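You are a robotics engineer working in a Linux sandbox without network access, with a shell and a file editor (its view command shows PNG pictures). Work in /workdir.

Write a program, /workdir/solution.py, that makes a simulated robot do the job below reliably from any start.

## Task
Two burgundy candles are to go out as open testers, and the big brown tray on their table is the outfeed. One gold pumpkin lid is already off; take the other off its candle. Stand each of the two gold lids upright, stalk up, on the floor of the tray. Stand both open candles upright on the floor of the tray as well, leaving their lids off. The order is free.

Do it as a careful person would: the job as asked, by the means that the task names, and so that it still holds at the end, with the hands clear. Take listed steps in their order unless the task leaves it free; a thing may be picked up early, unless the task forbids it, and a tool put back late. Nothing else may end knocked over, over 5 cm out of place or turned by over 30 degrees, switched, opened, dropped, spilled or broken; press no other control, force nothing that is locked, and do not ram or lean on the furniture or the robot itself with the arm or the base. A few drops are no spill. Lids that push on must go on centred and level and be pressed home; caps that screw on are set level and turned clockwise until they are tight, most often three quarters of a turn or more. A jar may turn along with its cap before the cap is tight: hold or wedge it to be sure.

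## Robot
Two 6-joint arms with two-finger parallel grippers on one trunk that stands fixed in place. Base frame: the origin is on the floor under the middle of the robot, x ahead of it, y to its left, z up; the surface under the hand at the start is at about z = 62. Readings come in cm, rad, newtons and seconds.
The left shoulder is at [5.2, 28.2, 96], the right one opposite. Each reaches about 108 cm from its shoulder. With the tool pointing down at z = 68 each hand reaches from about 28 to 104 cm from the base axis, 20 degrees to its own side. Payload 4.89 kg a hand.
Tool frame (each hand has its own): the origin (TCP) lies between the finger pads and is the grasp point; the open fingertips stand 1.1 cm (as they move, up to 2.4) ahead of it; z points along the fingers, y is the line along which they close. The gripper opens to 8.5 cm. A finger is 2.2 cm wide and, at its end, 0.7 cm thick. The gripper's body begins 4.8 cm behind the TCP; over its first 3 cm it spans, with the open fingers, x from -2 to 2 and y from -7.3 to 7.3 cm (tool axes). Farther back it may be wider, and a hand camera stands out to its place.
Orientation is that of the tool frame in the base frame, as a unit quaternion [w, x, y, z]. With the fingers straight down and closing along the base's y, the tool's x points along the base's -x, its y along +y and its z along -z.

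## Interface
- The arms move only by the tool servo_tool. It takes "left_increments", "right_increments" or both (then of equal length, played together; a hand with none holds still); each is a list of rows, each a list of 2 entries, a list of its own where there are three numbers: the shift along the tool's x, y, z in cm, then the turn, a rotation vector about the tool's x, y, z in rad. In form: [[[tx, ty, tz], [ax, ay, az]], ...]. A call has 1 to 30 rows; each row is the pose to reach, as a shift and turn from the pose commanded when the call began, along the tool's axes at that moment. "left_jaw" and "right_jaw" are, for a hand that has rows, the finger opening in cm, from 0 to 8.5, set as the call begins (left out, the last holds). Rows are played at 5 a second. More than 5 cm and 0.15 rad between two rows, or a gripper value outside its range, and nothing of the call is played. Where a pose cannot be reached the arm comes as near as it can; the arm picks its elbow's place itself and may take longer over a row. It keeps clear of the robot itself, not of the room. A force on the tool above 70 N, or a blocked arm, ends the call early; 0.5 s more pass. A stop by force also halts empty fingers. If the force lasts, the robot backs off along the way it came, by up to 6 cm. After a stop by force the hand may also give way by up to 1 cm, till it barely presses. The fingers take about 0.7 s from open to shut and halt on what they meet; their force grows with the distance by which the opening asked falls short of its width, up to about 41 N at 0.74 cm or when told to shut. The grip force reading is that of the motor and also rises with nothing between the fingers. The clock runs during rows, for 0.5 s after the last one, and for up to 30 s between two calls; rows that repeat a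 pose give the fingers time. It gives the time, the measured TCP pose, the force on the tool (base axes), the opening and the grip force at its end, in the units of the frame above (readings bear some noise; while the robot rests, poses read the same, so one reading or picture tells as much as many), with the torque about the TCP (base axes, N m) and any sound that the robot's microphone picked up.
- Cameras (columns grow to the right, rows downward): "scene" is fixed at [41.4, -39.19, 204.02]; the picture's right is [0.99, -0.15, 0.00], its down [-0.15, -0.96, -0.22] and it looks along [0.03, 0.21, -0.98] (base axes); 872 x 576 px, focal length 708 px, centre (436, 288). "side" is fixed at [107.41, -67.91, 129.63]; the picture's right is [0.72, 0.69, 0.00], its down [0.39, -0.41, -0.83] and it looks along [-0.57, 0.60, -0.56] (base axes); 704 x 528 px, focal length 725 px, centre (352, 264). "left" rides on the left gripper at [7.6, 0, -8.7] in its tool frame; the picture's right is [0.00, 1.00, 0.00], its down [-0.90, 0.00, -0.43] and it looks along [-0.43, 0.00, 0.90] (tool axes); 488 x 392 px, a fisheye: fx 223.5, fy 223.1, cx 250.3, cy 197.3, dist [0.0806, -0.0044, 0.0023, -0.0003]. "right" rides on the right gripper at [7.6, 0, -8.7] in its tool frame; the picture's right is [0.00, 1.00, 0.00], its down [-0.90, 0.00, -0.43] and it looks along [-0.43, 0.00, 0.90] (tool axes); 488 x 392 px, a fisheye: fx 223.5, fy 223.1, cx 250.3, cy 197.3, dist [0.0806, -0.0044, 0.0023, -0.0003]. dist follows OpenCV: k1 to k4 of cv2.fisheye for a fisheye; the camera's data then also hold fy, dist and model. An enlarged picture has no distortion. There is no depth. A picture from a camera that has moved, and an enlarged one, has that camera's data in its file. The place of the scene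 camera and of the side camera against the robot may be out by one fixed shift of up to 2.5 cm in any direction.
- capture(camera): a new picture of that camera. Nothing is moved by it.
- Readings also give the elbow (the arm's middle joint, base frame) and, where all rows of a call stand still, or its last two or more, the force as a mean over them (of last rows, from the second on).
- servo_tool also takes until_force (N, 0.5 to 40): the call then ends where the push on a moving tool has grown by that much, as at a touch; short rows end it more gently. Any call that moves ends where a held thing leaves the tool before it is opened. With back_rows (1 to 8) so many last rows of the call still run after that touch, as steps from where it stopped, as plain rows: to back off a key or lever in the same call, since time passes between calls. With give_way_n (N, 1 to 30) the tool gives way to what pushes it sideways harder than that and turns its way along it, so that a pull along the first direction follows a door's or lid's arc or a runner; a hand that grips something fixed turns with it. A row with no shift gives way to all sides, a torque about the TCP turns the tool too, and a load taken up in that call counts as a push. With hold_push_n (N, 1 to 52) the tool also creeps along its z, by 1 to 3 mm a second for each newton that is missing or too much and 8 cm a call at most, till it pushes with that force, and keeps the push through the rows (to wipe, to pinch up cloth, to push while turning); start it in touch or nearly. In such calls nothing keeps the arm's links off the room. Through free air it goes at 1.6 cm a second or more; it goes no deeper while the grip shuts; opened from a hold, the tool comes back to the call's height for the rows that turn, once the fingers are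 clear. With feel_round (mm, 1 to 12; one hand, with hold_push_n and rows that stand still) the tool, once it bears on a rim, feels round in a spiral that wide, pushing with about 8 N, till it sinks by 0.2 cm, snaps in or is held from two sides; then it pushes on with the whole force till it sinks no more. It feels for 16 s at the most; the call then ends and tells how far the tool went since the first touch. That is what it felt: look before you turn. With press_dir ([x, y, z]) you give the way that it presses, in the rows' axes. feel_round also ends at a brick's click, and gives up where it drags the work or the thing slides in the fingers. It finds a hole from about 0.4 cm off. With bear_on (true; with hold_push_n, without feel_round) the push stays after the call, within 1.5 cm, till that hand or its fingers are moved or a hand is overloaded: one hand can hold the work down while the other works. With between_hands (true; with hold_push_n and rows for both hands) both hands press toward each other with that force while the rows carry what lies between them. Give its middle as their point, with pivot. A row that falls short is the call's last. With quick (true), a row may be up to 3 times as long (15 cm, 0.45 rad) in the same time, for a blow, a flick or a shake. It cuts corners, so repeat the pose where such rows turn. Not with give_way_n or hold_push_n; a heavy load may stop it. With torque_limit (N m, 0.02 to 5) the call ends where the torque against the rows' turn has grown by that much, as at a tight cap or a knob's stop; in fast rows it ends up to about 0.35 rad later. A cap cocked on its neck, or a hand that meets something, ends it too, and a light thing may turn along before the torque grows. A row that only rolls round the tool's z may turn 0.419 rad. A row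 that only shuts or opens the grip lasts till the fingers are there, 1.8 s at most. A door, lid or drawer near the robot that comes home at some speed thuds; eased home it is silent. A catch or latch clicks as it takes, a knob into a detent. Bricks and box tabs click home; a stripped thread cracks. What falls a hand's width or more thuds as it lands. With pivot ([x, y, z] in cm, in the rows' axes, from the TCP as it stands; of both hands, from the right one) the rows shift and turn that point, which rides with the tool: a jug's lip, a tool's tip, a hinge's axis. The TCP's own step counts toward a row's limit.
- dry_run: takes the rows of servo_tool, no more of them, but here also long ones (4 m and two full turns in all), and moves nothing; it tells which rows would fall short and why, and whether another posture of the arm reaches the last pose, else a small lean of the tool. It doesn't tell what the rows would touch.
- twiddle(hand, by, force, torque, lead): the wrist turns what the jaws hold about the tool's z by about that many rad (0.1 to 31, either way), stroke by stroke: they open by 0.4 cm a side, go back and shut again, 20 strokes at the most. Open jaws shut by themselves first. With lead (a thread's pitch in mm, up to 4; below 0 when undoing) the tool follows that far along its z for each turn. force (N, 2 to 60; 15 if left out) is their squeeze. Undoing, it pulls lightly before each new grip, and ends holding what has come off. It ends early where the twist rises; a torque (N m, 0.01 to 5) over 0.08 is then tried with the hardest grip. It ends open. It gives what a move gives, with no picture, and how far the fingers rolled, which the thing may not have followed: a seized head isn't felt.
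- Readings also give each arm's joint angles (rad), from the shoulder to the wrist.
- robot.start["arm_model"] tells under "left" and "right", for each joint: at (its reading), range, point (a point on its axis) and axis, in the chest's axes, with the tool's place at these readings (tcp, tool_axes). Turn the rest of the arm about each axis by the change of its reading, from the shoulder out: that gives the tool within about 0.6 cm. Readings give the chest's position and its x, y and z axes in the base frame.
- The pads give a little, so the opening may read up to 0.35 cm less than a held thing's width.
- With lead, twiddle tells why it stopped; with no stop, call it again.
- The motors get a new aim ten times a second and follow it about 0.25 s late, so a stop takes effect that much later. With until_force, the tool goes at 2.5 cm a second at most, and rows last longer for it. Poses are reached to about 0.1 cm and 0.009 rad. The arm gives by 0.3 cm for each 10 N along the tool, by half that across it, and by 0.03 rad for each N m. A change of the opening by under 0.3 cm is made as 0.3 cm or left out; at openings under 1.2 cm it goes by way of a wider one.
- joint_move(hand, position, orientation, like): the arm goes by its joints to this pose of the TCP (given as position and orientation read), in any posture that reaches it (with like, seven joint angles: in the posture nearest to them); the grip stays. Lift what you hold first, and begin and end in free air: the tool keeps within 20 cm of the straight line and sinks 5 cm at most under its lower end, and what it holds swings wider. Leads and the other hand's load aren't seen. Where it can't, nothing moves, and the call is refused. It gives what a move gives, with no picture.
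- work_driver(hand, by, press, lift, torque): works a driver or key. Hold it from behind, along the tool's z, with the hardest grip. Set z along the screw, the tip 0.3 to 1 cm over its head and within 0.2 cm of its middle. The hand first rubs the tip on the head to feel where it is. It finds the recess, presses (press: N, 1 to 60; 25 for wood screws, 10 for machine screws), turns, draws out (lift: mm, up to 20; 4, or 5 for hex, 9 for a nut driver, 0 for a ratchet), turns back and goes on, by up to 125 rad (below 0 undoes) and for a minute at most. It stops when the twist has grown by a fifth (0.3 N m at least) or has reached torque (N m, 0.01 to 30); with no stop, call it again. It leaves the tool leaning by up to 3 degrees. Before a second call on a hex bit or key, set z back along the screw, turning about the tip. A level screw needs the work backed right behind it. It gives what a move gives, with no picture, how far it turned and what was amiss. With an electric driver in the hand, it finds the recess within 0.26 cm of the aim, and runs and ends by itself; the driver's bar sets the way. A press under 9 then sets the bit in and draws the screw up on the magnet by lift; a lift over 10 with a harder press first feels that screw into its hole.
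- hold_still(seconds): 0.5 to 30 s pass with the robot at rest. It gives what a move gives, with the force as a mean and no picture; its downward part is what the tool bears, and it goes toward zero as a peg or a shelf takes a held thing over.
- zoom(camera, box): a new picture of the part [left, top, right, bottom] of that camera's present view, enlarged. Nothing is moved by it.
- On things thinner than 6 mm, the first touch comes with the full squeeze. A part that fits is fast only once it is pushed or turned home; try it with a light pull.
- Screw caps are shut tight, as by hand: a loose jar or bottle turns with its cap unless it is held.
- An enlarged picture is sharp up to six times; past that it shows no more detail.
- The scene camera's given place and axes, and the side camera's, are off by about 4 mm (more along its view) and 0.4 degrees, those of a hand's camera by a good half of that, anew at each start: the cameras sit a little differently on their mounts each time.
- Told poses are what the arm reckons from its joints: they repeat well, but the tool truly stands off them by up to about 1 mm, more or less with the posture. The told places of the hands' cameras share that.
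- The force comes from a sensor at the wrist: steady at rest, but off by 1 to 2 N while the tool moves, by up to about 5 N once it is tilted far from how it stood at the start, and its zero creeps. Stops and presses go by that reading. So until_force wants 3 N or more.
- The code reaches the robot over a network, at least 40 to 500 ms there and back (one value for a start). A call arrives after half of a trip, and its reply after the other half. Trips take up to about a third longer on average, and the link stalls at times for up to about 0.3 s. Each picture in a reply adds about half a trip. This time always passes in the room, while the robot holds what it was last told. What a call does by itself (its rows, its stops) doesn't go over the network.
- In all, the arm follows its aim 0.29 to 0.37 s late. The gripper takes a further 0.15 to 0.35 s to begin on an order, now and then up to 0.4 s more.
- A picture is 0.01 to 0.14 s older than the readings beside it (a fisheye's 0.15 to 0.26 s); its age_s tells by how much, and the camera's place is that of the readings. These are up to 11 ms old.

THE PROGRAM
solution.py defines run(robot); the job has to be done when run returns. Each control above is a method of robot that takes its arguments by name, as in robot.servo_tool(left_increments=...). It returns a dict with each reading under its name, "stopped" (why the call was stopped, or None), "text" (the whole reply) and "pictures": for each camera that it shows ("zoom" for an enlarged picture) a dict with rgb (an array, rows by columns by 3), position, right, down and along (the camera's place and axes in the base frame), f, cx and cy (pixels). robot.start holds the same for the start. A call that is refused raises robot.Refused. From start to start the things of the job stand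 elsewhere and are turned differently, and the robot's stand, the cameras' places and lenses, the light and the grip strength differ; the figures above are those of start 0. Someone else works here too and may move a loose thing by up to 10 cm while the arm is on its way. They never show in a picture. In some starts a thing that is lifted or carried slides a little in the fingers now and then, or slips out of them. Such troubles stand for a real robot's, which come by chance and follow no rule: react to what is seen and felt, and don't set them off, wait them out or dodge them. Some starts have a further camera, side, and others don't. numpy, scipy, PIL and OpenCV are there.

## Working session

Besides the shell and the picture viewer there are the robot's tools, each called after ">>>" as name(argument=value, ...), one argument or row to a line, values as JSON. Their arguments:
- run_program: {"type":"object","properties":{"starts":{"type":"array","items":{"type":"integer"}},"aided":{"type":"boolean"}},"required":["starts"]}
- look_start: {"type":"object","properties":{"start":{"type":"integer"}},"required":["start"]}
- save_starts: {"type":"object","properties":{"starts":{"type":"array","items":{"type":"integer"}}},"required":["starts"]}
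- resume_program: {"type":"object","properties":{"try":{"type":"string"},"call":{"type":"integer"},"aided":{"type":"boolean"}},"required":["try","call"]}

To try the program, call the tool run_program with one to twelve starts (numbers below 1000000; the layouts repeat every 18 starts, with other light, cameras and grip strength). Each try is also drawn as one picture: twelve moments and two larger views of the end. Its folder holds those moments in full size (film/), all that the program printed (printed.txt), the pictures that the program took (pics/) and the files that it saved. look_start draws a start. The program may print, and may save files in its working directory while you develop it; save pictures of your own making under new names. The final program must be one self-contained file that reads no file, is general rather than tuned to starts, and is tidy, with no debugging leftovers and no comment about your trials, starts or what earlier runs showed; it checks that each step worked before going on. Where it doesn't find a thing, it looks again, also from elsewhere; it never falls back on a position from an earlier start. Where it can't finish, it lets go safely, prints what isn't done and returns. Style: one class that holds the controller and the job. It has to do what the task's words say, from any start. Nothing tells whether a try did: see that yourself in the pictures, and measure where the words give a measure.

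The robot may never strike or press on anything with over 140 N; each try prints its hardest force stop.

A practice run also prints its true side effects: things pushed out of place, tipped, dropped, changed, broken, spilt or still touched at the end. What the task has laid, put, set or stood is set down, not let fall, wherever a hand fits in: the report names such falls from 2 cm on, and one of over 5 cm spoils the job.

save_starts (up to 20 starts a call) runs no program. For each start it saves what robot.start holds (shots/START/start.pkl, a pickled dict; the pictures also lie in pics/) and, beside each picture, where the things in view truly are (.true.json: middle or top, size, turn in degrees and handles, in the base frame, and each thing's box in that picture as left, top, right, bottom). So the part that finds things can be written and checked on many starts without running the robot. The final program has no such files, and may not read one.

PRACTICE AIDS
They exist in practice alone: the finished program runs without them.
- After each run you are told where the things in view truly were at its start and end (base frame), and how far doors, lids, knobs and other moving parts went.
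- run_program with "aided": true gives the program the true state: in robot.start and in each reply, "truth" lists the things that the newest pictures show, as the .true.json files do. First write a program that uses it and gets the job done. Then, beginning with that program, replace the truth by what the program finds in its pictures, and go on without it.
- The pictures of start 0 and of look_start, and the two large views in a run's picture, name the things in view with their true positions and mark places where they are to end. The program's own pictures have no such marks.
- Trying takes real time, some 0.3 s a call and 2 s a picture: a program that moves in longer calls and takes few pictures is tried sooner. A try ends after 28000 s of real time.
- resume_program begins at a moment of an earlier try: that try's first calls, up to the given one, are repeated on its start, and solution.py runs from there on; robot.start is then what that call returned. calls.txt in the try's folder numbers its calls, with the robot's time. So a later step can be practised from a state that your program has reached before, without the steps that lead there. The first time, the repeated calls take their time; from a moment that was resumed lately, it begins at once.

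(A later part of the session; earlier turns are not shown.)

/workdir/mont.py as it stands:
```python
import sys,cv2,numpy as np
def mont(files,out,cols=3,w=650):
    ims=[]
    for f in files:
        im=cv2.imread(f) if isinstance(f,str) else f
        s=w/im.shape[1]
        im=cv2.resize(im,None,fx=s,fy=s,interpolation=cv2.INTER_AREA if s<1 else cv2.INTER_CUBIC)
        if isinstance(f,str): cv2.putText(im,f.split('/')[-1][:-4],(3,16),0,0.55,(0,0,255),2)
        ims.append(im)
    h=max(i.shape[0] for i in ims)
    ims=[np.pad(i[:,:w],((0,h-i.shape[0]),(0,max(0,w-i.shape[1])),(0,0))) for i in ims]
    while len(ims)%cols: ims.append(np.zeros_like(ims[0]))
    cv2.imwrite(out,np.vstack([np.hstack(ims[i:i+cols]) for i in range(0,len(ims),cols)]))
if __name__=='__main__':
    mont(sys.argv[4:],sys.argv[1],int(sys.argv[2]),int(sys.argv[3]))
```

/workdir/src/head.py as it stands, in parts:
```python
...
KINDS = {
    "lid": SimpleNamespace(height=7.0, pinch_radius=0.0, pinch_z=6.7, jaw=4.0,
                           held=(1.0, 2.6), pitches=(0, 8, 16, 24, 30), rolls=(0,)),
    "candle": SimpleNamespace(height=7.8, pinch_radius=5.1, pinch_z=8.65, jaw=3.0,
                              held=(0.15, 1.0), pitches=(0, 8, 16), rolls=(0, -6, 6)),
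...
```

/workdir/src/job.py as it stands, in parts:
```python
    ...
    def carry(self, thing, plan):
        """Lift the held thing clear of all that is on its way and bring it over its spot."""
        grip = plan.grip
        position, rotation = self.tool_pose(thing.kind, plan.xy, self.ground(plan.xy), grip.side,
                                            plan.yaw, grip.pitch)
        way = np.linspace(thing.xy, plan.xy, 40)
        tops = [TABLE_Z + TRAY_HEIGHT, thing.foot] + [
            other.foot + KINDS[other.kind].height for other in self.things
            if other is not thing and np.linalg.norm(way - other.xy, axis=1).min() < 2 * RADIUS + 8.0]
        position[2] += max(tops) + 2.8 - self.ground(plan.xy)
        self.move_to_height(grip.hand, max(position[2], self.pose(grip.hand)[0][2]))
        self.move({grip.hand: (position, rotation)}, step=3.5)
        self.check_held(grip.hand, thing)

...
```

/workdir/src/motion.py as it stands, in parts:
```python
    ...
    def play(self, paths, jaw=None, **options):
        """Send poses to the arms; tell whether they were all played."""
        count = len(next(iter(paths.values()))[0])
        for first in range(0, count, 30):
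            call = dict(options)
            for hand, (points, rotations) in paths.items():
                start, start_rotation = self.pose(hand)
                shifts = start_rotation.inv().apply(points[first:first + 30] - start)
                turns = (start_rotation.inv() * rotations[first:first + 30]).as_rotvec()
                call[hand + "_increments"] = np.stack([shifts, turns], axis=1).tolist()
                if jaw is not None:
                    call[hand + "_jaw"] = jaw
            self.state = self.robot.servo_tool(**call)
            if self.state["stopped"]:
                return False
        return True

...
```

```bash
cd /workdir; grep -v -e capture -e park -e station runs/005_start11/log.txt | cut -c1-230 | sed 's/servo_tool //; s/move_to_height>move/mth/' | head -90
```

```text
6 approach>move t=14.5 r[94.67, -8.38, 83.93] F[0.1, 0.2, 0.6] w3.97 g0.0 <g d[0.4, -0.0, -10.5] tilt0>
8 approach>move t=16.0 r[94.81, -8.5, 81.24] F[0.5, 0.4, 0.5] w3.97 g0.0 <g d[0.3, 0.1, -7.8] tilt0>
10 hold_still pick>weight t=17.4
11 pick>feel_down t=20.5 r[94.79, -8.51, 76.72] F[-0.4, 0.2, 0.0] w3.97 g0.1 <b d[0.3, 0.1, -10.8] tilt0> <g d[0.3, 0.1, -3.3] tilt0>
12 pick>set_jaw t=22.7 r[94.77, -8.48, 76.74] F[-0.67, 1.3, 1.04] w1.59 g30.9 <b d[0.3, 0.1, -10.8] tilt0> <g d[0.3, -0.0, -3.3] tilt0>
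13 pick>mth t=24.2 r[94.78, -8.5, 77.88] F[0.1, 0.2, -0.3] w1.59 g31.2 <b d[0.3, 0.1, -12.0] tilt0> <g d[0.3, 0.0, -3.4] tilt0> HEARD pop
14 hold_still pick>weight t=25.4 r[94.77, -8.49, 77.87] F[-0.1, 0.23, -0.41] w1.59 g31.3 <b d[0.3, 0.1, -12.0] tilt0> <g d[0.3, -0.0, -3.4] tilt0>
15 carry>mth t=26.7 r[94.74, -8.48, 82.21] F[-0.6, 0.7, 0.0] w1.43 g2.0 <g d[0.4, 0.2, -8.6] tilt2>
16 carry>move t=27.3 r[94.75, -8.62, 82.21] F[0.2, 0.4, 0.5] w0.0 g25.2 <g d[0.3, 0.1, -8.7] tilt0> STOP stopped in row 1 (right hand): the held thing left the tool; the commanded pose is now the
17 recover>set_jaw t=29.5 r[94.75, -8.62, 82.21] F[0.23, 0.57, 0.63] w3.48 g0.1 <g d[0.3, 0.1, -8.7] tilt0>
18 recover>mth t=31.0 r[94.74, -8.59, 89.05] F[0.2, -1.1, 0.0] w3.48 g0.2
25 approach>move t=52.4 r[94.63, -8.61, 83.83] F[-0.3, 0.0, 0.9] w4.05 g0.1 <g d[0.5, 0.1, -10.3] tilt0>
27 approach>move t=53.9 r[94.74, -8.62, 81.36] F[0.6, 0.6, 1.0] w4.05 g0.1 <g d[0.4, 0.1, -7.9] tilt0>
29 pick>move t=55.5 r[94.73, -8.53, 81.38] F[-0.1, 0.6, 0.8] w4.05 g0.1 <g d[0.4, 0.0, -7.9] tilt0>
30 hold_still pick>weight t=56.7
31 pick>feel_down t=59.8 r[94.74, -8.58, 76.95] F[-0.5, 0.4, 0.7] w4.05 g0.1 <b d[0.4, 0.2, -11.0] tilt0> <g d[0.4, 0.1, -3.5] tilt0>
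32 pick>set_jaw t=62.0 r[94.73, -8.56, 76.97] F[-0.1, 0.88, 1.28] w1.59 g30.5 <b d[0.4, 0.2, -11.1] tilt0> <g d[0.4, -0.0, -3.5] tilt1>
33 pick>mth t=63.5 r[94.71, -8.56, 78.08] F[-0.4, 0.5, 0.3] w1.59 g30.7 <g d[0.4, -0.0, -3.5] tilt1>
34 hold_still pick>weight t=64.7 r[94.7, -8.56, 78.06] F[-0.16, 0.43, 0.32] w1.59 g30.7 <g d[0.4, -0.0, -3.5] tilt1>
35 carry>mth t=66.0 r[94.72, -8.58, 82.24] F[-0.4, 1.0, -0.4] w1.59 g31.1 <g d[0.4, -0.0, -3.4] tilt1>
36 carry>move t=69.6 r[92.25, -40.32, 82.08] F[-0.5, 1.1, -0.1] w1.59 g30.6 <g d[0.5, -0.1, -3.5] tilt1>
38 set_down>feel_down t=75.1 r[92.18, -40.37, 70.94] F[-0.2, 0.0, 0.6] w1.59 g31.2 <g d[0.4, -0.1, -3.4] tilt1>
39 set_down>feel_down t=78.0 r[92.17, -40.35, 69.36] F[0.0, 0.8, 1.2] w1.59 g30.9 <g d[0.4, -0.0, -3.5] tilt0> STOP stopped in row 12 (right hand): the force on the tool changed by as much as was asked; the
40 hold_still set_down>release>weight t=79.2 r[92.17, -40.35, 69.36] F[0.04, 0.73, 0.92] w1.59 g31.0 <g d[0.4, -0.0, -3.5] tilt0>
41 set_down>release>set_jaw t=81.2 r[92.17, -40.35, 69.36] F[-0.31, 0.94, 0.64] w3.97 g0.1 <g d[0.4, -0.0, -3.5] tilt0>
42 release>mth t=83.5 r[92.21, -40.3, 84.0] F[-0.2, 0.5, 0.6] w3.97 g0.0
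45 approach>move t=91.1 r[55.14, 7.77, 83.83] F[0.1, -0.2, 0.0] w3.97 g0.0
47 approach>move t=92.8 r[54.95, 7.7, 73.21] F[0.3, -0.4, 0.4] w3.97 g0.1 <g d[0.0, 0.0, -7.7] tilt0>
49 pick>move t=94.3 r[55.02, 7.73, 73.23] F[-0.4, 0.1, -0.2] w3.97 g0.0 <g d[-0.0, -0.0, -7.7] tilt0>
50 hold_still pick>weight t=95.6
51 pick>feel_down t=98.7 r[55.05, 7.71, 68.68] F[0.1, 0.6, 0.9] w3.97 g0.0 <g d[-0.0, -0.0, -3.2] tilt0>
52 pick>set_jaw t=100.8 r[55.04, 7.72, 68.68] F[-0.38, 0.23, 0.62] w1.59 g30.4 <g d[-0.0, -0.0, -3.2] tilt0>
53 pick>mth t=102.4 r[55.03, 7.71, 69.88] F[-0.5, 0.5, 0.0] w1.59 g30.9 <g d[-0.0, -0.1, -3.2] tilt0>
54 hold_still pick>weight t=103.6 r[55.02, 7.7, 69.86] F[-0.36, 0.51, -0.14] w1.59 g31.2 <g d[-0.0, -0.1, -3.2] tilt0>
55 carry>mth t=105.7 r[55.03, 7.59, 82.04] F[0.4, 0.7, -0.6] w1.59 g30.7 <g d[-0.0, -0.1, -3.1] tilt0>
56 carry>move t=112.2 r[75.89, -55.35, 81.73] F[-0.5, 1.1, 0.2] w1.59 g30.7 <g d[-0.1, -0.0, -3.7] tilt0>
58 set_down>feel_down t=117.8 r[75.67, -55.42, 70.76] F[0.1, 0.0, -0.2] w1.59 g30.7 <g d[-0.1, -0.1, -3.8] tilt0>
59 set_down>feel_down t=120.1 r[75.71, -55.41, 69.63] F[-0.3, 0.7, 0.6] w1.59 g30.9 <g d[-0.1, -0.1, -3.7] tilt0> STOP stopped in row 9 (right hand): the force on the tool changed by as much as was asked; the 
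60 hold_still set_down>release>weight t=121.4 r[75.7, -55.41, 69.63] F[-0.12, 0.38, 0.29] w1.59 g30.8 <g d[-0.1, -0.1, -3.7] tilt0>
61 set_down>release>set_jaw t=123.3 r[75.71, -55.41, 69.63] F[0.31, 0.82, 0.06] w3.97 g0.1 <g d[-0.1, -0.1, -3.7] tilt0>
62 release>mth t=125.6 r[75.67, -55.51, 84.05] F[0.2, 0.2, -0.1] w3.97 g0.1
65 approach>move t=132.6 r[90.58, -10.91, 84.1] F[-1.1, 0.5, 0.1] w2.97 g0.0
67 approach>move t=134.4 r[90.7, -10.9, 75.16] F[0.6, 0.7, 0.3] w2.97 g0.0 <b d[4.4, 2.5, -9.3] tilt0>
69 pick>move t=135.9 r[90.75, -10.99, 75.25] F[-0.4, 0.8, 0.7] w2.97 g0.0 <b d[4.3, 2.6, -9.3] tilt0>
70 hold_still pick>weight t=137.1
71 pick>feel_down t=140.2 r[90.68, -10.9, 70.65] F[0.0, 0.8, 0.8] w2.97 g0.1 <b d[4.4, 2.5, -4.8] tilt0>
72 pick>set_jaw t=142.4 r[90.62, -10.92, 70.62] F[-0.39, -0.04, 0.67] w0.27 g26.2 <b d[4.1, 2.6, -4.7] tilt1>
73 pick>mth t=143.9 r[90.63, -10.96, 71.81] F[0.1, 0.5, -6.0] w0.27 g26.7 <b d[4.1, 2.7, -4.7] tilt1>
74 hold_still pick>weight t=145.1 r[90.64, -10.95, 71.82] F[0.09, 0.51, -6.06] w0.27 g26.8 <b d[4.1, 2.6, -4.6] tilt1>
75 carry>mth t=147.4 r[90.56, -10.99, 84.04] F[-0.1, 0.5, -5.0] w0.27 g26.4 <b d[4.0, 2.7, -4.6] tilt1>
76 carry>move t=151.3 r[75.8, -44.6, 83.72] F[0.1, 1.3, -5.5] w0.51 g29.2 <b d[0.3, 3.3, -6.9] tilt20>
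78 set_down>feel_down t=156.9 r[75.62, -44.49, 72.67] F[-0.3, -0.3, -1.9] w0.35 g27.2 <b d[0.4, 4.4, -6.0] tilt6>
79 set_down>feel_down t=158.9 r[75.63, -44.53, 71.89] F[0.7, 0.4, -3.4] w0.27 g26.7 <b d[0.5, 4.8, -5.6] tilt0> STOP stopped in row 7 (right hand): the force on the tool changed by as much as was asked; the 
80 hold_still set_down>release>weight t=160.1 r[75.63, -44.53, 71.89] F[0.39, 0.51, -3.36] w0.27 g27.1 <b d[0.5, 4.8, -5.6] tilt0>
81 release>mth t=161.4 r[75.64, -44.54, 71.87] F[-1.4, -1.8, 2.0] w0.27 g26.6 <b d[0.5, 4.8, -5.6] tilt0>
82 hold_still set_down>release>weight t=162.7 r[75.65, -44.52, 71.87] F[-1.14, -1.5, 2.33] w0.27 g26.9 <b d[0.4, 4.8, -5.6] tilt0>
83 set_down>release>set_jaw t=165.2 r[75.65, -44.51, 71.87] F[-0.2, 0.91, 0.1] w3.0 g0.1 <b d[0.4, 4.8, -5.6] tilt0>
84 release>mth t=167.4 r[75.54, -44.59, 83.86] F[-0.9, 0.9, 0.5] w3.0 g0.0
87 approach>move t=174.8 r[42.73, -3.88, 84.18] F[-0.5, 0.3, 0.0] w3.0 g0.0
89 approach>move t=176.5 r[42.65, -3.9, 75.19] F[-0.2, 0.4, -0.1] w3.0 g0.0 <b d[0.1, -5.1, -9.3] tilt0>
91 pick>move t=178.0 r[42.77, -3.86, 75.2] F[0.1, 0.4, 0.2] w3.0 g0.1 <b d[-0.1, -5.1, -9.3] tilt0>
92 hold_still pick>weight t=179.2
93 pick>feel_down t=182.4 r[42.68, -3.9, 70.68] F[-0.1, 0.1, 0.5] w3.0 g0.0 <b d[0.0, -5.1, -4.8] tilt0>
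94 pick>set_jaw t=184.5 r[42.68, -3.89, 70.68] F[-0.56, 0.71, 0.76] w0.59 g30.8 <b d[0.2, -5.0, -4.8] tilt0>
95 pick>mth t=186.0 r[42.65, -3.87, 71.78] F[-0.2, 0.0, -5.4] w0.59 g30.7 <b d[0.2, -5.1, -4.7] tilt1>
96 hold_still pick>weight t=187.3 r[42.64, -3.87, 71.78] F[-0.34, 0.27, -5.42] w0.59 g30.5 <b d[0.3, -5.1, -4.7] tilt1>
97 carry>mth t=189.4 r[42.61, -3.85, 84.01] F[0.5, -0.4, -6.2] w0.59 g30.7 <b d[0.2, -5.2, -4.7] tilt1>
98 carry>move t=196.1 r[91.52, -51.4, 84.12] F[-0.9, 0.4, -6.0] w0.59 g30.7 <b d[0.2, -5.2, -4.6] tilt1>
100 set_down>feel_down t=201.7 r[91.62, -51.23, 72.66] F[0.3, 0.9, -5.0] w0.59 g31.1 <b d[0.2, -5.2, -4.7] tilt1>
101 set_down>feel_down t=204.4 r[91.7, -51.22, 71.05] F[-0.3, 0.9, -4.6] w0.59 g30.0 <b d[0.1, -5.2, -4.6] tilt1> STOP stopped in row 11 (right hand): the force on the tool changed by as much as was asked; the
102 hold_still set_down>release>weight t=205.7 r[91.7, -51.22, 71.05] F[-0.36, 0.86, -4.66] w0.59 g30.5 <b d[0.1, -5.2, -4.6] tilt1>
103 release>mth t=207.0 r[91.7, -51.21, 71.05] F[-0.7, 1.1, -2.5] w0.59 g30.2 <b d[0.1, -5.2, -4.6] tilt1>
104 hold_still set_down>release>weight t=208.2 r[91.7, -51.21, 71.05] F[-0.5, 0.98, -2.16] w0.59 g30.1 <b d[0.1, -5.2, -4.6] tilt1>
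105 release>mth t=209.6 r[91.7, -51.19, 71.04] F[-0.8, 1.1, 2.8] w0.59 g30.5 <g d[0.9, 10.8, -5.1] tilt0> <b d[0.1, -5.2, -4.6] tilt1>
106 hold_still set_down>release>weight t=210.8 r[91.7, -51.19, 71.04] F[-0.51, 1.18, 3.3] w0.59 g30.6 <g d[0.9, 10.8, -5.1] tilt0> <b d[0.1, -5.2, -4.6] tilt1>
107 set_down>release>set_jaw t=213.8 r[91.68, -51.2, 71.05] F[0.0, 0.84, -0.25] w3.0 g0.0 <b d[0.1, -5.2, -4.8] tilt0>
108 release>mth t=215.9 r[91.65, -51.22, 83.72] F[0.0, 0.3, -0.2] w3.0 g0.1
```

View /workdir/runs/005_start11/film.png

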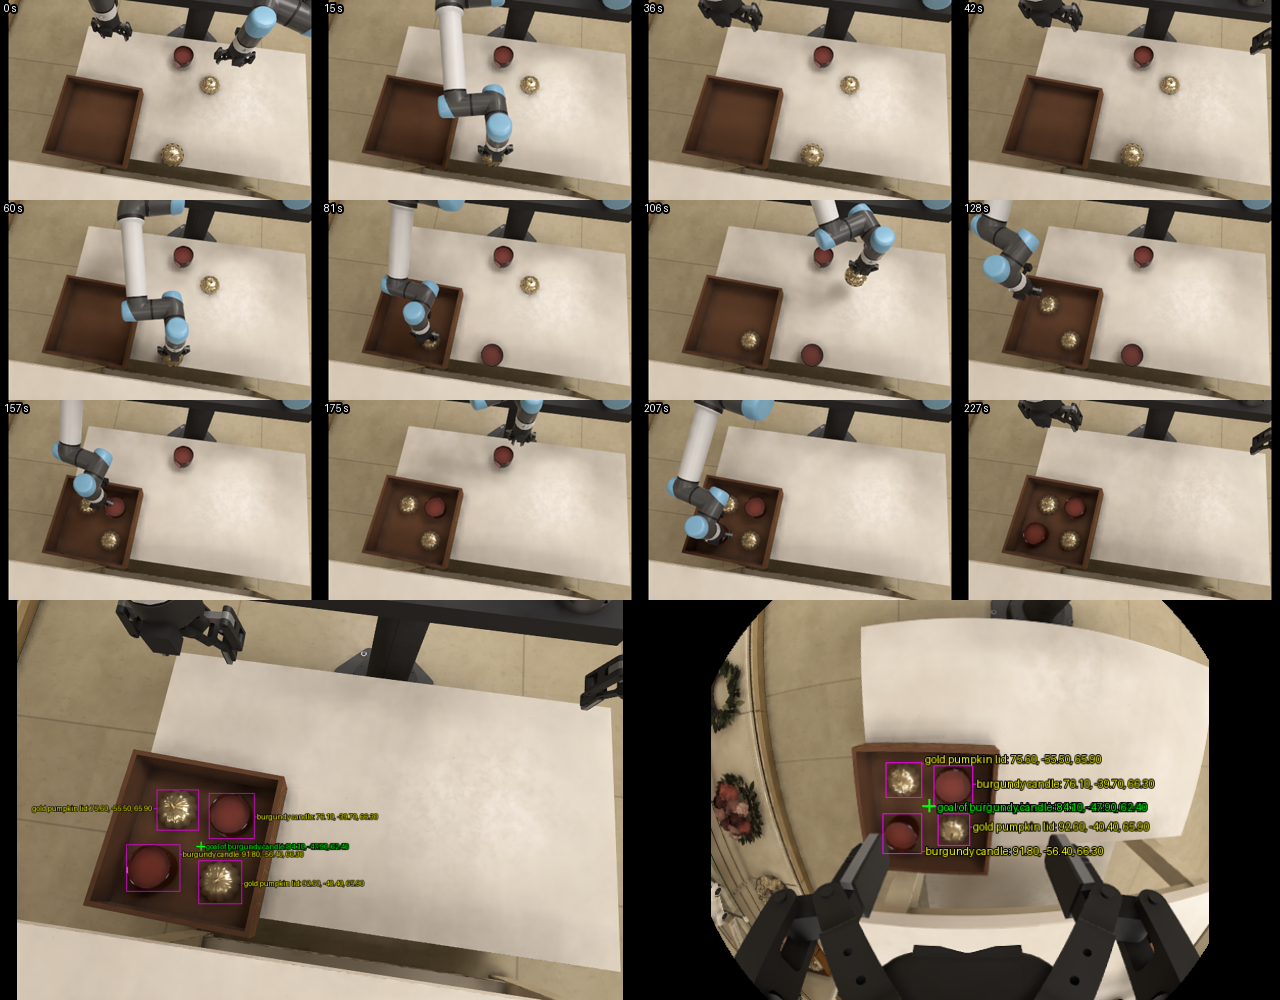

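```bash
cd /workdir; sed -i 's/pinch_z=6.7,/pinch_z=6.6,/; s/pinch_z=8.65,/pinch_z=8.5,/' src/head.py
sed -i 's/max(tops) + 2.8 - self.ground(plan.xy)/max(tops) + (5.0 if thing.kind == "candle" else 3.0) - self.ground(plan.xy)/' src/job.py
cat src/{head,motion,plan,job,aided,devtail}.py > solution.py
cat > slides.py <<'E'
import sys,re,ast
for d in sys.argv[1:]:
    out=[];cur=None
    for l in open(d+'/log.txt'):
        w=l.split()
        m=re.findall(r'<(\w) d(\[.*?\]) tilt(\d+)>',l)
        wd=re.search(r' w([\d.]+) g([\d.]+)',l)
        if 'pick>set_jaw' in l:
            cur=[f"w{wd.group(1)} g{wd.group(2)}"]; out.append(cur); last=None
        if cur is None or not wd or 'hold_still' in l: continue
        if 'release' in l or 'recover' in l: cur=None; continue
        if m:
            k,dd,t=min(m,key=lambda a:sum(x*x for x in ast.literal_eval(a[1])))
            z=ast.literal_eval(dd)[2]
            if last is None: cur.append(f"{k}{z}/{t}")
            elif abs(z-last[0])>0.25 or abs(int(t)-last[1])>2: cur.append(f"[{w[2].replace('move_to_height>move','up')} {z}/{t} w{wd.group(1)}]")
            else: continue
            last=(z,int(t))
        if 'left the tool' in l: cur.append('LEFT@'+w[2])
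    print(d.split('/')[-1],' | '.join(' '.join(c) for c in out))
E
python3 slides.py runs/005*
```

```text
005_start0 w1.61 g40.8 g-3.1/0 | w1.61 g40.7 g-3.1/0 | w0.59 g40.8 b-4.6/1 | w0.29 g36.9 b-4.8/1
005_start11 w1.59 g30.9 g-3.3/0 [carry>up -8.6/2 w1.43] | w1.59 g30.5 g-3.5/1 | w1.59 g30.4 g-3.2/0 [carry>move -3.7/0 w1.59] | w0.27 g26.2 b-4.7/1 [carry>move -6.9/20 w0.51] [set_down>feel_down -6.0/6 w0.35] [set_down>feel_down -5.6/0 w0.27] | w0.59 g30.8 b-4.8/0
005_start4 w1.6 g42.9 g-3.3/0 | w1.6 g42.9 g-3.2/0 | w0.61 g42.5 b-4.8/1 | w0.42 g40.1 b-4.6/1 | w0.27 g38.5 b-4.6/1
```

>>> run_program(
  starts=[1,2,3,5,6,7,8,9,10,12],
  aided=true,
)

```text
start 1: the program ran to its end; ended at 210 s after 94 calls; force stops 0; side effects: none; picture: runs/006_start1/film.png
truly, at the start (base frame, cm): gold pumpkin lid middle [50.0, 19.2, 65.5], turned -180.0 degrees; upper left wreath tray top [71.8, -38.8, 62.4], turned 168.0 degrees; burgundy candle middle [89.0, -1.0, 65.9], turned 151.0 degrees; gold pumpkin lid middle [89.0, -1.0, 73.4], turned 151.0 degrees; burgundy candle middle [37.4, -4.1, 65.9], turned 25.0 degrees; kraft wreath tray middle [71.7, -38.8, 67.2], turned 169.0 degrees
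truly, at the end (base frame, cm): gold pumpkin lid middle [77.9, -48.3, 65.9], turned -180.0 degrees; upper left wreath tray top [71.8, -38.8, 62.4], turned 168.0 degrees; burgundy candle middle [65.7, -29.3, 66.3], turned -170.0 degrees; gold pumpkin lid middle [81.3, -32.6, 65.9], turned 131.0 degrees; burgundy candle middle [62.6, -44.9, 66.3], turned 29.0 degrees
Done.

start 2: the program ran to its end; ended at 222 s after 94 calls; force stops 0; side effects: gilt candle was dropped, not set down; burgundy candle was let fall 15 cm into its place; picture: runs/006_start2/film.png
truly, at the start (base frame, cm): gold pumpkin lid middle [55.0, 21.0, 65.5], turned 180.0 degrees; upper left wreath tray top [44.4, -37.6, 62.4], turned 173.0 degrees; burgundy candle middle [91.8, 13.7, 65.9], turned 85.0 degrees; gold pumpkin lid middle [91.8, 13.7, 73.4], turned 85.0 degrees; burgundy candle middle [56.8, -4.7, 65.9], turned 65.0 degrees; kraft wreath tray middle [44.3, -37.6, 67.2], turned 173.0 degrees
truly, at the end (base frame, cm): gold pumpkin lid middle [53.3, -30.6, 65.9], turned 180.0 degrees; upper left wreath tray top [44.4, -37.6, 62.4], turned 173.0 degrees; burgundy candle middle [36.5, -41.9, 66.3], turned 38.0 degrees; gold pumpkin lid middle [37.5, -28.7, 65.9], turned 85.0 degrees; burgundy candle middle [52.0, -46.4, 66.3], turned 73.0 degrees
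Setback: the left hand did not reach its goal
Done.

start 3: the program ran to its end; ended at 185 s after 91 calls; force stops 0; side effects: none; picture: runs/006_start3/film.png
truly, at the start (base frame, cm): gold pumpkin lid middle [55.0, 44.8, 65.5], turned 180.0 degrees; upper left wreath tray top [48.8, -24.0, 62.4], turned 103.0 degrees; burgundy candle middle [65.4, 20.6, 65.9], turned -118.0 degrees; gold pumpkin lid middle [65.4, 20.6, 73.4], turned -118.0 degrees; burgundy candle middle [44.1, 31.4, 65.9], turned 175.0 degrees; kraft wreath tray middle [48.8, -23.9, 67.2], turned 104.0 degrees
truly, at the end (base frame, cm): gold pumpkin lid middle [54.9, -14.4, 65.9], turned 180.0 degrees; upper left wreath tray top [48.8, -24.0, 62.4], turned 103.0 degrees; burgundy candle middle [43.2, -33.5, 66.3], turned -113.0 degrees; gold pumpkin lid middle [58.4, -30.0, 65.9], turned -119.0 degrees; burgundy candle middle [38.8, -18.0, 66.3], turned 180.0 degrees
Done.

start 5: the program crashed; ended at 166 s after 73 calls; force stops 0; side effects: none; picture: runs/006_start5/film.png
truly, at the start (base frame, cm): gold pumpkin lid middle [50.0, 39.8, 65.5], turned -180.0 degrees; upper left wreath tray top [52.4, -20.0, 62.4], turned 43.0 degrees; burgundy candle middle [74.9, 43.5, 65.9], turned 175.0 degrees; gold pumpkin lid middle [74.9, 43.5, 73.4], turned 175.0 degrees; burgundy candle middle [31.7, 26.5, 65.9], turned 144.0 degrees; kraft wreath tray middle [52.5, -19.9, 67.2], turned 44.0 degrees
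truly, at the end (base frame, cm): gold pumpkin lid middle [63.8, -20.4, 65.9], turned 180.0 degrees; upper left wreath tray top [52.4, -20.0, 62.4], turned 43.0 degrees; burgundy candle middle [41.3, -19.6, 66.3], turned 169.0 degrees; gold pumpkin lid middle [52.8, -8.7, 65.9], turned 176.0 degrees; burgundy candle middle [31.7, 26.5, 65.9], turned 144.0 degrees
Setback: the right hand did not reach its goal
Traceback (most recent call last):
  File "solution.py", line 445, in run
    self.transfer(thing, plan)
    ~~~~~~~~~~~~~^^^^^^^^^^^^^
  File "solution.py", line 413, in transfer
    if not self.approach(thing, plan.grip):
           ~~~~~~~~~~~~~^^^^^^^^^^^^^^^^^^
  File "solution.py", line 347, in approach
    self.move({hand: (position, rotation)}, jaw=spec.jaw)
    ~~~~~~~~~^^^^^^^^^^^^^^^^^^^^^^^^^^^^^^^^^^^^^^^^^^^^
  File "solution.py", line 134, in move
    raise RuntimeError(f"the {hand} hand did not reach its goal")
RuntimeError: the right hand did not reach its goal

During handling of the above exception, another exception occurred:

Traceback (most recent call last):
  File "solution.py", line 525, in run
    job.run()
    ~~~~~~~^^
  File "solution.py", line 448, in run
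    self.recover()
    ~~~~~~~~~~~~^^
  File "solution.py", line 427, in recover
    self.move_to_height(hand, TRAVEL_Z + 5)
    ~~~~~~~~~~~~~~~~~~~^^^^^^^^^^^^^^^^^^^^
  File "solution.py", line 138, in move_to_height
    self.move({hand: (np.append(position[:2], z), rotation)}, step)
    ~~~~~~~~~^^^^^^^^^^^^^^^^^^^^^^^^^^^^^^^^^^^^^^^^^^^^^^^^^^^^^^
  File "solution.py", line 134, in move
    raise RuntimeError(f"the {hand} hand did not reach its goal")
RuntimeError: the right hand did not reach its goal

start 6: the program ran to its end; ended at 199 s after 95 calls; force stops 0; side effects: none; picture: runs/006_start6/film.png
truly, at the start (base frame, cm): gold pumpkin lid middle [63.3, -7.4, 65.5], turned 135.0 degrees; upper left wreath tray top [40.4, -73.0, 62.4], turned -134.0 degrees; burgundy candle middle [52.9, -38.7, 65.9], turned -83.0 degrees; gold pumpkin lid middle [52.9, -38.7, 73.4], turned -83.0 degrees; burgundy candle middle [40.6, -0.7, 65.9], turned 125.0 degrees; kraft wreath tray middle [40.3, -73.1, 67.2], turned -134.0 degrees
truly, at the end (base frame, cm): gold pumpkin lid middle [51.7, -72.8, 65.9], turned 135.0 degrees; upper left wreath tray top [40.4, -73.0, 62.4], turned -134.0 degrees; burgundy candle middle [29.2, -73.3, 66.3], turned -140.0 degrees; gold pumpkin lid middle [40.6, -84.3, 65.9], turned -83.0 degrees; burgundy candle middle [40.2, -61.7, 66.3], turned 95.0 degrees
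Done.

start 7: the program ran to its end; ended at 240 s after 113 calls; force stops 0; side effects: none; picture: runs/006_start7/film.png
truly, at the start (base frame, cm): gold pumpkin lid middle [60.0, 40.2, 65.5], turned 180.0 degrees; upper left wreath tray top [76.1, -11.0, 62.4], turned 102.0 degrees; burgundy candle middle [95.7, 22.2, 65.9], turned 171.0 degrees; gold pumpkin lid middle [95.7, 22.2, 73.4], turned 171.0 degrees; burgundy candle middle [38.7, 18.7, 65.9], turned -144.0 degrees; kraft wreath tray middle [76.1, -10.9, 67.2], turned 102.0 degrees
truly, at the end (base frame, cm): gold pumpkin lid middle [66.6, -4.8, 65.9], turned -180.0 degrees; upper left wreath tray top [76.1, -11.0, 62.4], turned 102.0 degrees; burgundy candle middle [69.7, -20.3, 66.3], turned 108.0 degrees; gold pumpkin lid middle [82.2, -1.5, 65.9], turned 171.0 degrees; burgundy candle middle [85.6, -17.1, 66.3], turned -134.0 degrees
Setback: a move was stopped (stopped in row 1 (left hand): the held thing left the tool; the commanded pose is now the measured one)
Done.

start 8: the program ran to its end; ended at 221 s after 94 calls; force stops 0; side effects: none; picture: runs/006_start8/film.png
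truly, at the start (base frame, cm): gold pumpkin lid middle [40.6, 30.0, 65.5], turned 180.0 degrees; upper left wreath tray top [57.5, -28.0, 62.4], turned -52.0 degrees; burgundy candle middle [57.0, 24.4, 65.9], turned 154.0 degrees; gold pumpkin lid middle [57.0, 24.4, 73.4], turned 154.0 degrees; burgundy candle middle [56.6, 10.5, 65.9], turned -179.0 degrees; kraft wreath tray middle [57.6, -28.1, 67.2], turned -51.0 degrees
truly, at the end (base frame, cm): gold pumpkin lid middle [55.9, -39.3, 65.9], turned 180.0 degrees; upper left wreath tray top [57.5, -28.0, 62.4], turned -52.0 degrees; burgundy candle middle [68.7, -29.4, 66.3], turned 155.0 degrees; gold pumpkin lid middle [58.9, -16.7, 65.9], turned 154.0 degrees; burgundy candle middle [46.3, -26.7, 66.3], turned -180.0 degrees
Done.

start 9: the program ran to its end; ended at 213 s after 96 calls; force stops 0; side effects: none; picture: runs/006_start9/film.png
truly, at the start (base frame, cm): gold pumpkin lid middle [55.0, 30.7, 65.5], turned 180.0 degrees; upper left wreath tray top [68.0, -38.3, 62.4], turned 158.0 degrees; burgundy candle middle [71.6, 22.3, 65.9], turned -104.0 degrees; gold pumpkin lid middle [71.6, 22.3, 73.4], turned -104.0 degrees; burgundy candle middle [59.7, 0.9, 65.9], turned -29.0 degrees; kraft wreath tray middle [67.9, -38.2, 67.2], turned 159.0 degrees
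truly, at the end (base frame, cm): gold pumpkin lid middle [72.4, -48.8, 65.9], turned 140.0 degrees; upper left wreath tray top [68.0, -38.3, 62.4], turned 158.0 degrees; burgundy candle middle [78.2, -33.7, 66.3], turned -101.0 degrees; gold pumpkin lid middle [61.6, -27.1, 65.9], turned -105.0 degrees; burgundy candle middle [57.1, -42.8, 66.3], turned -34.0 degrees
Done.

start 10: the program ran to its end; ended at 251 s after 97 calls; force stops 0; side effects: none; picture: runs/006_start10/film.png
truly, at the start (base frame, cm): gold pumpkin lid middle [46.4, 25.0, 65.5], turned 180.0 degrees; upper left wreath tray top [51.3, -41.3, 62.4], turned -14.0 degrees; burgundy candle middle [74.3, 28.0, 65.9], turned 8.0 degrees; gold pumpkin lid middle [74.3, 28.0, 73.4], turned 8.0 degrees; burgundy candle middle [63.8, 1.5, 65.9], turned -178.0 degrees; kraft wreath tray middle [51.4, -41.3, 67.2], turned -13.0 degrees
truly, at the end (base frame, cm): gold pumpkin lid middle [61.1, -35.4, 65.9], turned 180.0 degrees; upper left wreath tray top [51.3, -41.3, 62.4], turned -14.0 degrees; burgundy candle middle [41.3, -46.1, 66.3], turned 12.0 degrees; gold pumpkin lid middle [45.4, -31.6, 65.9], turned 8.0 degrees; burgundy candle middle [56.9, -50.9, 66.3], turned -180.0 degrees
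Done.

start 12: the program ran to its end; ended at 210 s after 92 calls; force stops 0; side effects: none; picture: runs/006_start12/film.png
truly, at the start (base frame, cm): gold pumpkin lid middle [68.4, 30.0, 65.5], turned 180.0 degrees; upper left wreath tray top [79.2, -27.1, 62.4], turned 131.0 degrees; burgundy candle middle [87.0, 8.5, 65.9], turned 82.0 degrees; gold pumpkin lid middle [87.0, 8.5, 73.4], turned 82.0 degrees; burgundy candle middle [45.4, 20.4, 65.9], turned -6.0 degrees; kraft wreath tray middle [79.1, -27.0, 67.2], turned 132.0 degrees
truly, at the end (base frame, cm): gold pumpkin lid middle [66.8, -24.7, 65.9], turned -180.0 degrees; upper left wreath tray top [79.2, -27.1, 62.4], turned 131.0 degrees; burgundy candle middle [90.4, -28.0, 66.3], turned 114.0 degrees; gold pumpkin lid middle [78.7, -14.3, 65.9], turned 94.0 degrees; burgundy candle middle [78.8, -38.2, 66.3], turned 0.0 degrees
Done.
```

```bash
cd /workdir; python3 slides.py runs/006*; grep -B3 -A1 recover runs/006_start2/log.txt | head -8| cut -c1-200; tail -5 runs/006_start5/log.txt | cut -c1-200;  grep -B6 recover runs/006_start7/log.txt | head -8| cut -c1-200; grep -h -o 'HEARD.*' runs/006*/log.txt | sort | uniq -c; python3 mont.py my/m.png 2 700 runs/006_start5/film/11* runs/006_start2/film/07*
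```

```text
006_start1 w1.61 g23.7 g-3.3/0 | w1.61 g23.5 g-3.1/0 | w0.6 g23.6 b-4.6/1 | w0.52 g22.7 b-4.5/1
006_start10 w1.6 g28.9 g-3.1/0 | w1.6 g28.6 g-3.1/0 | w0.41 g26.0 b-4.5/1 | w0.28 g24.6 b-4.5/1
006_start12 w1.64 g29.9 g-3.2/0 [carry>move -3.6/3 w1.6] | w1.6 g29.5 g-3.1/0 [set_down>feel_down -3.4/1 w1.6] | w0.29 g26.1 b-4.6/1 | w0.33 g25.9 b-4.5/2 [set_down>feel_down -5.1/1 w0.33]
006_start2 w1.64 g23.1 g-3.0/0 | w1.6 g22.6 g-3.1/0 | w0.48 g20.8 b-4.6/1 | w0.32 g19.2 b-4.5/1
006_start3 w1.6 g38.2 g-3.0/0 | w1.6 g38.5 g-3.1/0 | w0.53 g36.8 b-4.5/1 | w0.28 g34.5 b-4.6/1
006_start5 w1.59 g28.8 g-3.0/0 | w1.59 g28.9 g-3.1/0 | w0.3 g24.7 b-4.5/1
006_start6 w1.64 g38.7 g-3.0/0 | w1.6 g38.9 g-3.1/0 | w0.52 g38.0 b-4.5/1 | w0.64 g37.9 b-4.7/1
006_start7 w1.61 g32.2 g-3.2/0 [carry>up -4.3/1 w1.61] [carry>move -8.7/0 w0.0] LEFT@carry>move | w1.61 g32.0 g-3.2/0 [carry>move -3.6/1 w1.61] | w1.61 g32.2 g-3.0/0 | w0.29 g27.8 b-4.6/1 | w0.29 g27.5 b-4.6/1 [carry>move -4.9/1 w0.33]
006_start8 w1.6 g27.0 g-3.0/0 | w1.6 g26.6 g-3.1/0 | w0.68 g26.6 b-4.5/1 | w0.27 g23.0 b-4.6/0
006_start9 w1.63 g40.1 g-3.0/0 | w1.6 g39.7 g-3.1/0 | w0.56 g39.5 b-4.5/1 | w0.35 g36.6 b-4.5/1
58 servo_tool carry>move_to_height>move t=137.0 l[88.39, 17.54, 85.99] F[0.6, 0.3, -6.6] w0.48 g21.4 <b d[2.9, -4.0, -4.6] tilt1>
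59 servo_tool carry>move t=144.0 l[37.77, -37.44, 85.69] F[0.6, 0.5, -5.8] w0.48 g20.9 <b d[-0.2, -5.0, -4.5] tilt1>
60 servo_tool carry>move t=145.2 l[36.63, -38.13, 85.96] F[0.5, 0.4, -6.1] w0.48 g20.7 <b d[-0.2, -5.0, -4.6] tilt1>
61 servo_tool recover>set_jaw t=147.5 l[36.62, -38.18, 85.97] F[0.22, 0.17, -0.91] w3.49 g0.1 HEARD thud
62 servo_tool recover>move_to_height>move t=148.9 l[36.64, -38.25, 89.05] F[0.9, 0.6, -0.6] w3.49 g0.1
63 servo_tool survey>take_station>move t=155.4 l[64.46, 21.87, 120.85] F[-0.1, -1.2, 0.0] w8.53 g0.0
69 servo_tool park>move t=151.5 l[34.01, 73.95, 104.94] F[0.3, 0.2, 0.5] w3.0 g0.0
70 servo_tool approach>move t=158.3 r[32.97, -15.3, 93.45] F[0.2, 0.5, 0.3] w3.0 g0.2
71 servo_tool approach>move t=163.1 r[31.77, 27.5, 84.89] F[0.1, 0.0, -0.2] w3.0 g0.0
72 servo_tool recover>set_jaw t=164.8 r[31.78, 27.57, 84.9] F[0.08, -0.11, -0.16] w3.48 g0.2
73 servo_tool recover>move_to_height>move t=165.8 r[31.78, 27.57, 84.89] F[0.2, -0.1, 0.0] w3.48 g0.0
11 servo_tool pick>feel_down t=20.5 l[95.53, 22.22, 76.58] F[-0.3, -0.2, 0.4] w4.05 g0.0 <b d[0.2, -0.0, -10.7] tilt0> <g d[0.2, -0.0, -3.2] tilt0>
12 servo_tool pick>set_jaw t=22.9 l[95.54, 22.2, 76.59] F[0.21, -0.98, 0.51] w1.61 g32.2 <b d[0.2, 0.0, -10.7] tilt0> <g d[0.2, 0.0, -3.2] tilt0>
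13 servo_tool pick>move_to_height>move t=24.6 l[95.51, 22.21, 77.71] F[0.0, -0.9, -1.1] w1.61 g31.5 <b d[0.2, -0.0, -11.8] tilt0> <g d[0.2, -0.0, -3.2] tilt0> HEARD pop
14 hold_still pick>weight t=25.8 l[95.51, 22.21, 77.7] F[-0.11, -0.62, -0.95] w1.61 g31.9 <b d[0.2, -0.0, -11.8] tilt0> <g d[0.2, -0.0, -3.2] tilt0>
15 servo_tool carry>move_to_height>move t=27.2 l[95.52, 22.21, 82.21] F[-0.6, -0.5, -0.2] w1.61 g0.0 <g d[0.2, -0.0, -4.3] tilt1>
16 servo_tool carry>move t=27.8 l[95.51, 22.18, 82.23] F[-0.9, -0.6, -0.1] w0.0 g23.0 <g d[0.2, 0.0, -8.7] tilt0> STOP stopped in row 1 (left hand): the held thing left the tool; the commanded pose is
17 servo_tool recover>set_jaw t=29.9 l[95.52, 22.21, 82.23] F[-0.86, -0.6, 0.21] w3.48 g0.1 <g d[0.2, -0.0, -8.7] tilt0>
18 servo_tool recover>move_to_height>move t=31.6 l[95.52, 22.2, 89.01] F[-0.4, 0.5, 0.0] w3.48 g0.1
     10 HEARD pop
      1 HEARD thud
```

View /workdir/my/m.png

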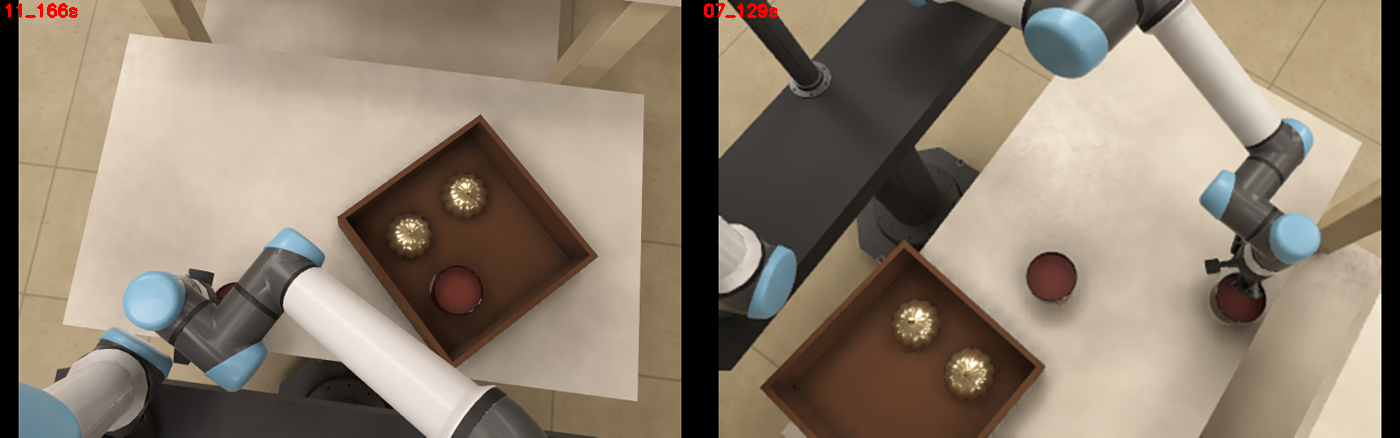

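```bash
cd /workdir; cat > data.py <<'E'
import pickle,glob,numpy as np,cv2
def recs(pat='runs/*/rec.pkl'):
    for f in sorted(glob.glob(pat)):
        for i,r in enumerate(pickle.load(open(f,'rb'))):
            r['id']=f"{f.split('/')[1]}:{i}"; yield r
def project(p,X):
    d=np.asarray(X,float)-p['position']
    x,y,z=d@p['right'],d@p['down'],d@p['along']
    if p.get('model')=='fisheye':
        r=np.hypot(x,y)+1e-9; th=np.arctan2(r,z)
        s=th*(1+sum(k*th**(2*i+2) for i,k in enumerate(p['dist'])))/r
    else: s=1/z
    return np.stack([p['cx']+p['f']*x*s,p['cy']+p.get('fy',p['f'])*y*s],-1)
E
cat > stats.py <<'E'
from data import *
import collections
S=collections.defaultdict(list)
last=None
for r in recs():
    if r['cam']=='scene': continue
    p=r['pic']; im=p['rgb'].astype(float)
    g=im.min(2); m=(g>=np.percentile(g,88))&(im.max(2)<252)
    if m.sum()<100: print('sat',r['id']); continue
    w=np.median(im[m],0)
    if r['id'].startswith(('006_start1:','006_start8:')): print(r['id'],r['cam'],r['tag'],w,np.round(w/w[1],3),round((im.max(2)>=252).mean(),3))
    if r['tag']!='survey': continue
    n=im/w
    S['white'].append(w)
    def samp(X):
        uv=project(p,X).round().astype(int); ok=(uv[:,0]>20)&(uv[:,0]<468)&(uv[:,1]>0)&(uv[:,1]<228)
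        return n[uv[ok,1],uv[ok,0]]
    rng=np.random.default_rng(0); a=rng.uniform(0,6.28,200); rr=np.sqrt(rng.uniform(0,1,200)); D=np.stack([rr*np.cos(a),rr*np.sin(a),0*a],1)
    ts=r['truth']
    for t in ts:
        if t['name'].endswith('candle'):
            if any(o['name'].endswith('lid') and np.hypot(*(np.array(o['centre'][:2])-t['centre'][:2]))<3 for o in ts): continue
            k='wax'; X=np.array([*t['centre'][:2],t['foot_top_z'][0]+7])+3*D
        elif t['name'].endswith('lid'): k='lid'+('T' if 62.2<t['foot_top_z'][0]<63 else ''); X=np.array([*t['centre'][:2],t['foot_top_z'][0]+3])+3.5*D
        elif t['name'].startswith('upper') and r['cam']=='right': k='tray'; X=np.array(t['top'])+3*D
        else: continue
        v=samp(X)
        if len(v)>100:
            hsv=cv2.cvtColor(v[None].astype(np.float32),cv2.COLOR_RGB2HSV)[0]; hsv[:,0]=(hsv[:,0]+180)%360-180
            S[k].append(np.percentile(hsv,[10,50,90],axis=0).T.ravel())
np.set_printoptions(precision=2,suppress=True,linewidth=200)
for k,v in S.items():
    v=np.array(v); print(k,len(v)); print(np.percentile(v,[0,10,50,90,100],axis=0))
E
python3 stats.py
```

```text
sat 005_start0:4
sat 006_start1:0
006_start1:1 right survey [208. 200. 187.] [1.04  1.    0.935] 0.0
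006_start1:3 right sight lid [229. 222. 209.] [1.032 1.    0.941] 0.002
006_start1:4 right sight lid [224. 217. 205.] [1.032 1.    0.945] 0.001
006_start1:5 right tray [186. 174. 160.] [1.069 1.    0.92 ] 0.002
006_start1:6 right sight lid [177. 168. 156.] [1.054 1.    0.929] 0.0
006_start1:7 right sight lid [219. 212. 199.] [1.033 1.    0.939] 0.0
006_start1:8 right sight lid [213. 206. 195.] [1.034 1.    0.947] 0.0
006_start1:9 right tray [159. 146. 120.] [1.089 1.    0.822] 0.0
006_start1:10 right sight lid [157. 144. 119.] [1.09  1.    0.826] 0.0
006_start1:11 right sight candle [218. 211. 197.] [1.033 1.    0.934] 0.0
006_start1:12 right sight candle [216. 208. 194.] [1.038 1.    0.933] 0.0
006_start1:13 right tray [214. 207. 194.] [1.034 1.    0.937] 0.0
006_start1:14 right sight candle [229. 221. 207.] [1.036 1.    0.937] 0.001
006_start1:15 right sight candle [228. 221. 207.] [1.032 1.    0.937] 0.0
006_start1:16 right sight candle [240. 232. 218.] [1.034 1.    0.94 ] 0.025
006_start1:17 right tray [220. 212. 199.] [1.038 1.    0.939] 0.0
006_start1:18 right sight candle [211. 204. 191.] [1.034 1.    0.936] 0.0
006_start1:19 left survey [251. 250. 236.] [1.004 1.    0.944] 0.164
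006_start1:20 right survey [216. 208. 195.] [1.038 1.    0.938] 0.0
sat 006_start2:8
sat 006_start2:14
sat 006_start2:16
sat 006_start2:17
sat 006_start5:4
sat 006_start7:24
006_start8:0 left survey [250. 238. 223.] [1.05  1.    0.937] 0.118
006_start8:1 right survey [250. 223. 202.] [1.121 1.    0.906] 0.116
006_start8:3 left sight lid [250. 239. 225.] [1.046 1.    0.941] 0.075
sat 006_start8:4
006_start8:5 left tray [236. 225. 211.] [1.049 1.    0.938] 0.005
006_start8:6 left sight lid [243. 231. 216.] [1.052 1.    0.935] 0.055
006_start8:7 right sight lid [248. 222. 200.] [1.117 1.    0.901] 0.051
006_start8:8 right sight lid [240. 215. 194.] [1.116 1.    0.902] 0.027
006_start8:9 right tray [229. 202. 179.] [1.134 1.    0.886] 0.014
006_start8:10 right sight lid [209. 185. 165.] [1.13  1.    0.892] 0.007
006_start8:11 right sight candle [243. 218. 197.] [1.115 1.    0.904] 0.007
006_start8:12 right sight candle [234. 211. 191.] [1.109 1.    0.905] 0.0
006_start8:13 right tray [238. 213. 191.] [1.117 1.    0.897] 0.036
006_start8:14 right sight candle [222. 197. 175.] [1.127 1.    0.888] 0.03
006_start8:15 right sight candle [250. 226. 205.] [1.106 1.    0.907] 0.072
006_start8:16 right sight candle [242. 218. 198.] [1.11  1.    0.908] 0.006
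006_start8:17 right tray [231. 205. 184.] [1.127 1.    0.898] 0.022
006_start8:18 right sight candle [227. 203. 182.] [1.118 1.    0.897] 0.021
006_start8:19 left survey [251.  246.  231.5] [1.02  1.    0.941] 0.137
006_start8:20 right survey [239. 215. 194.] [1.112 1.    0.902] 0.007
sat 006_start9:0
sat 006_start9:4
white 52
[[191.  179.  160. ]
 [214.1 205.2 187. ]
 [228.5 218.  200. ]
 [250.  238.9 224.8]
 [251.  250.  236. ]]
lid 42
[[-158.52   39.67   43.64    0.03    0.16    0.29    0.52    0.69    0.94]
 [  35.02   40.41   45.86    0.04    0.19    0.3     0.57    0.75    0.98]
 [  37.74   41.26   48.25    0.08    0.23    0.33    0.62    0.78    1.04]
 [  38.99   42.19   69.28    0.1     0.25    0.35    0.66    0.81    1.14]
 [  39.33   43.85  119.83    0.11    0.29    0.37    0.69    0.84    1.18]]
wax 72
[[-0.76  0.15  1.11  0.36  0.37  0.39  0.37  0.43  0.44]
 [-0.04  1.94  3.4   0.4   0.42  0.44  0.41  0.45  0.48]
 [ 3.07  4.37  5.64  0.49  0.51  0.53  0.47  0.51  0.53]
 [ 5.47  6.59  7.82  0.59  0.61  0.63  0.51  0.55  0.58]
 [ 5.91  7.02  8.73  0.62  0.63  0.64  0.56  0.6   0.63]]
tray 27
[[19.6  21.71 22.93  0.42  0.45  0.47  0.31  0.36  0.37]
 [20.24 21.82 23.05  0.46  0.47  0.48  0.34  0.38  0.4 ]
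 [20.72 22.25 23.67  0.48  0.49  0.5   0.38  0.4   0.41]
 [21.33 22.53 24.23  0.48  0.5   0.52  0.42  0.43  0.44]
 [21.72 22.8  24.46  0.49  0.51  0.53  0.44  0.45  0.46]]
lidT 45
[[29.2  34.61 37.35  0.07  0.21  0.32  0.36  0.49  0.72]
 [32.51 37.82 41.49  0.08  0.24  0.34  0.41  0.55  0.78]
 [35.3  39.26 44.41  0.12  0.28  0.37  0.48  0.64  0.92]
 [36.54 40.85 47.68  0.2   0.33  0.39  0.53  0.71  1.05]
 [38.17 41.11 77.8   0.26  0.35  0.41  0.57  0.76  1.14]]
```

```bash
cd /workdir; cat > vis1.py <<'E'
from data import *
from mont import mont
def white(im):
    px=im[::3,::3].reshape(-1,3); px=px[(px.max(1)<250)]
    px=px[px.min(1)>=np.percentile(px.min(1),75)]
    r=px[:,2]/px[:,0]
    return np.median(px[r>=np.percentile(r,60)],0)
R=[r for r in recs() if r['cam']!='scene']
ids=['006_start1:0','006_start1:3','006_start1:4','006_start1:9','006_start1:12','006_start1:13','006_start1:18','006_start1:20','006_start2:16','006_start7:24','006_start8:11','005_start11:17']
ims=[]
for r in R:
    if r['id'] not in ids: continue
    im=r['pic']['rgb'].astype(np.float32); w=white(im); n=cv2.GaussianBlur(im,(0,0),0.8)/w
    L=np.log(n+0.03)
    red=L[...,0]-L[...,1]; yel=L[...,1]-L[...,2]
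    f=np.stack([np.clip(yel*0+0.3*(n.mean(2)),0,1),np.clip(yel*2.2,0,1),np.clip(red*1.4,0,1)],-1)
    a=np.clip(n*215,0,255).astype(np.uint8)[...,::-1].copy(); cv2.putText(a,r['id'],(60,385),0,0.6,(0,255,255),2)
    ims+= [a,(f*255).astype(np.uint8)]
mont(ims,'my/m.png',4,488)
E
python3 vis1.py
```

```text
(no output)
```

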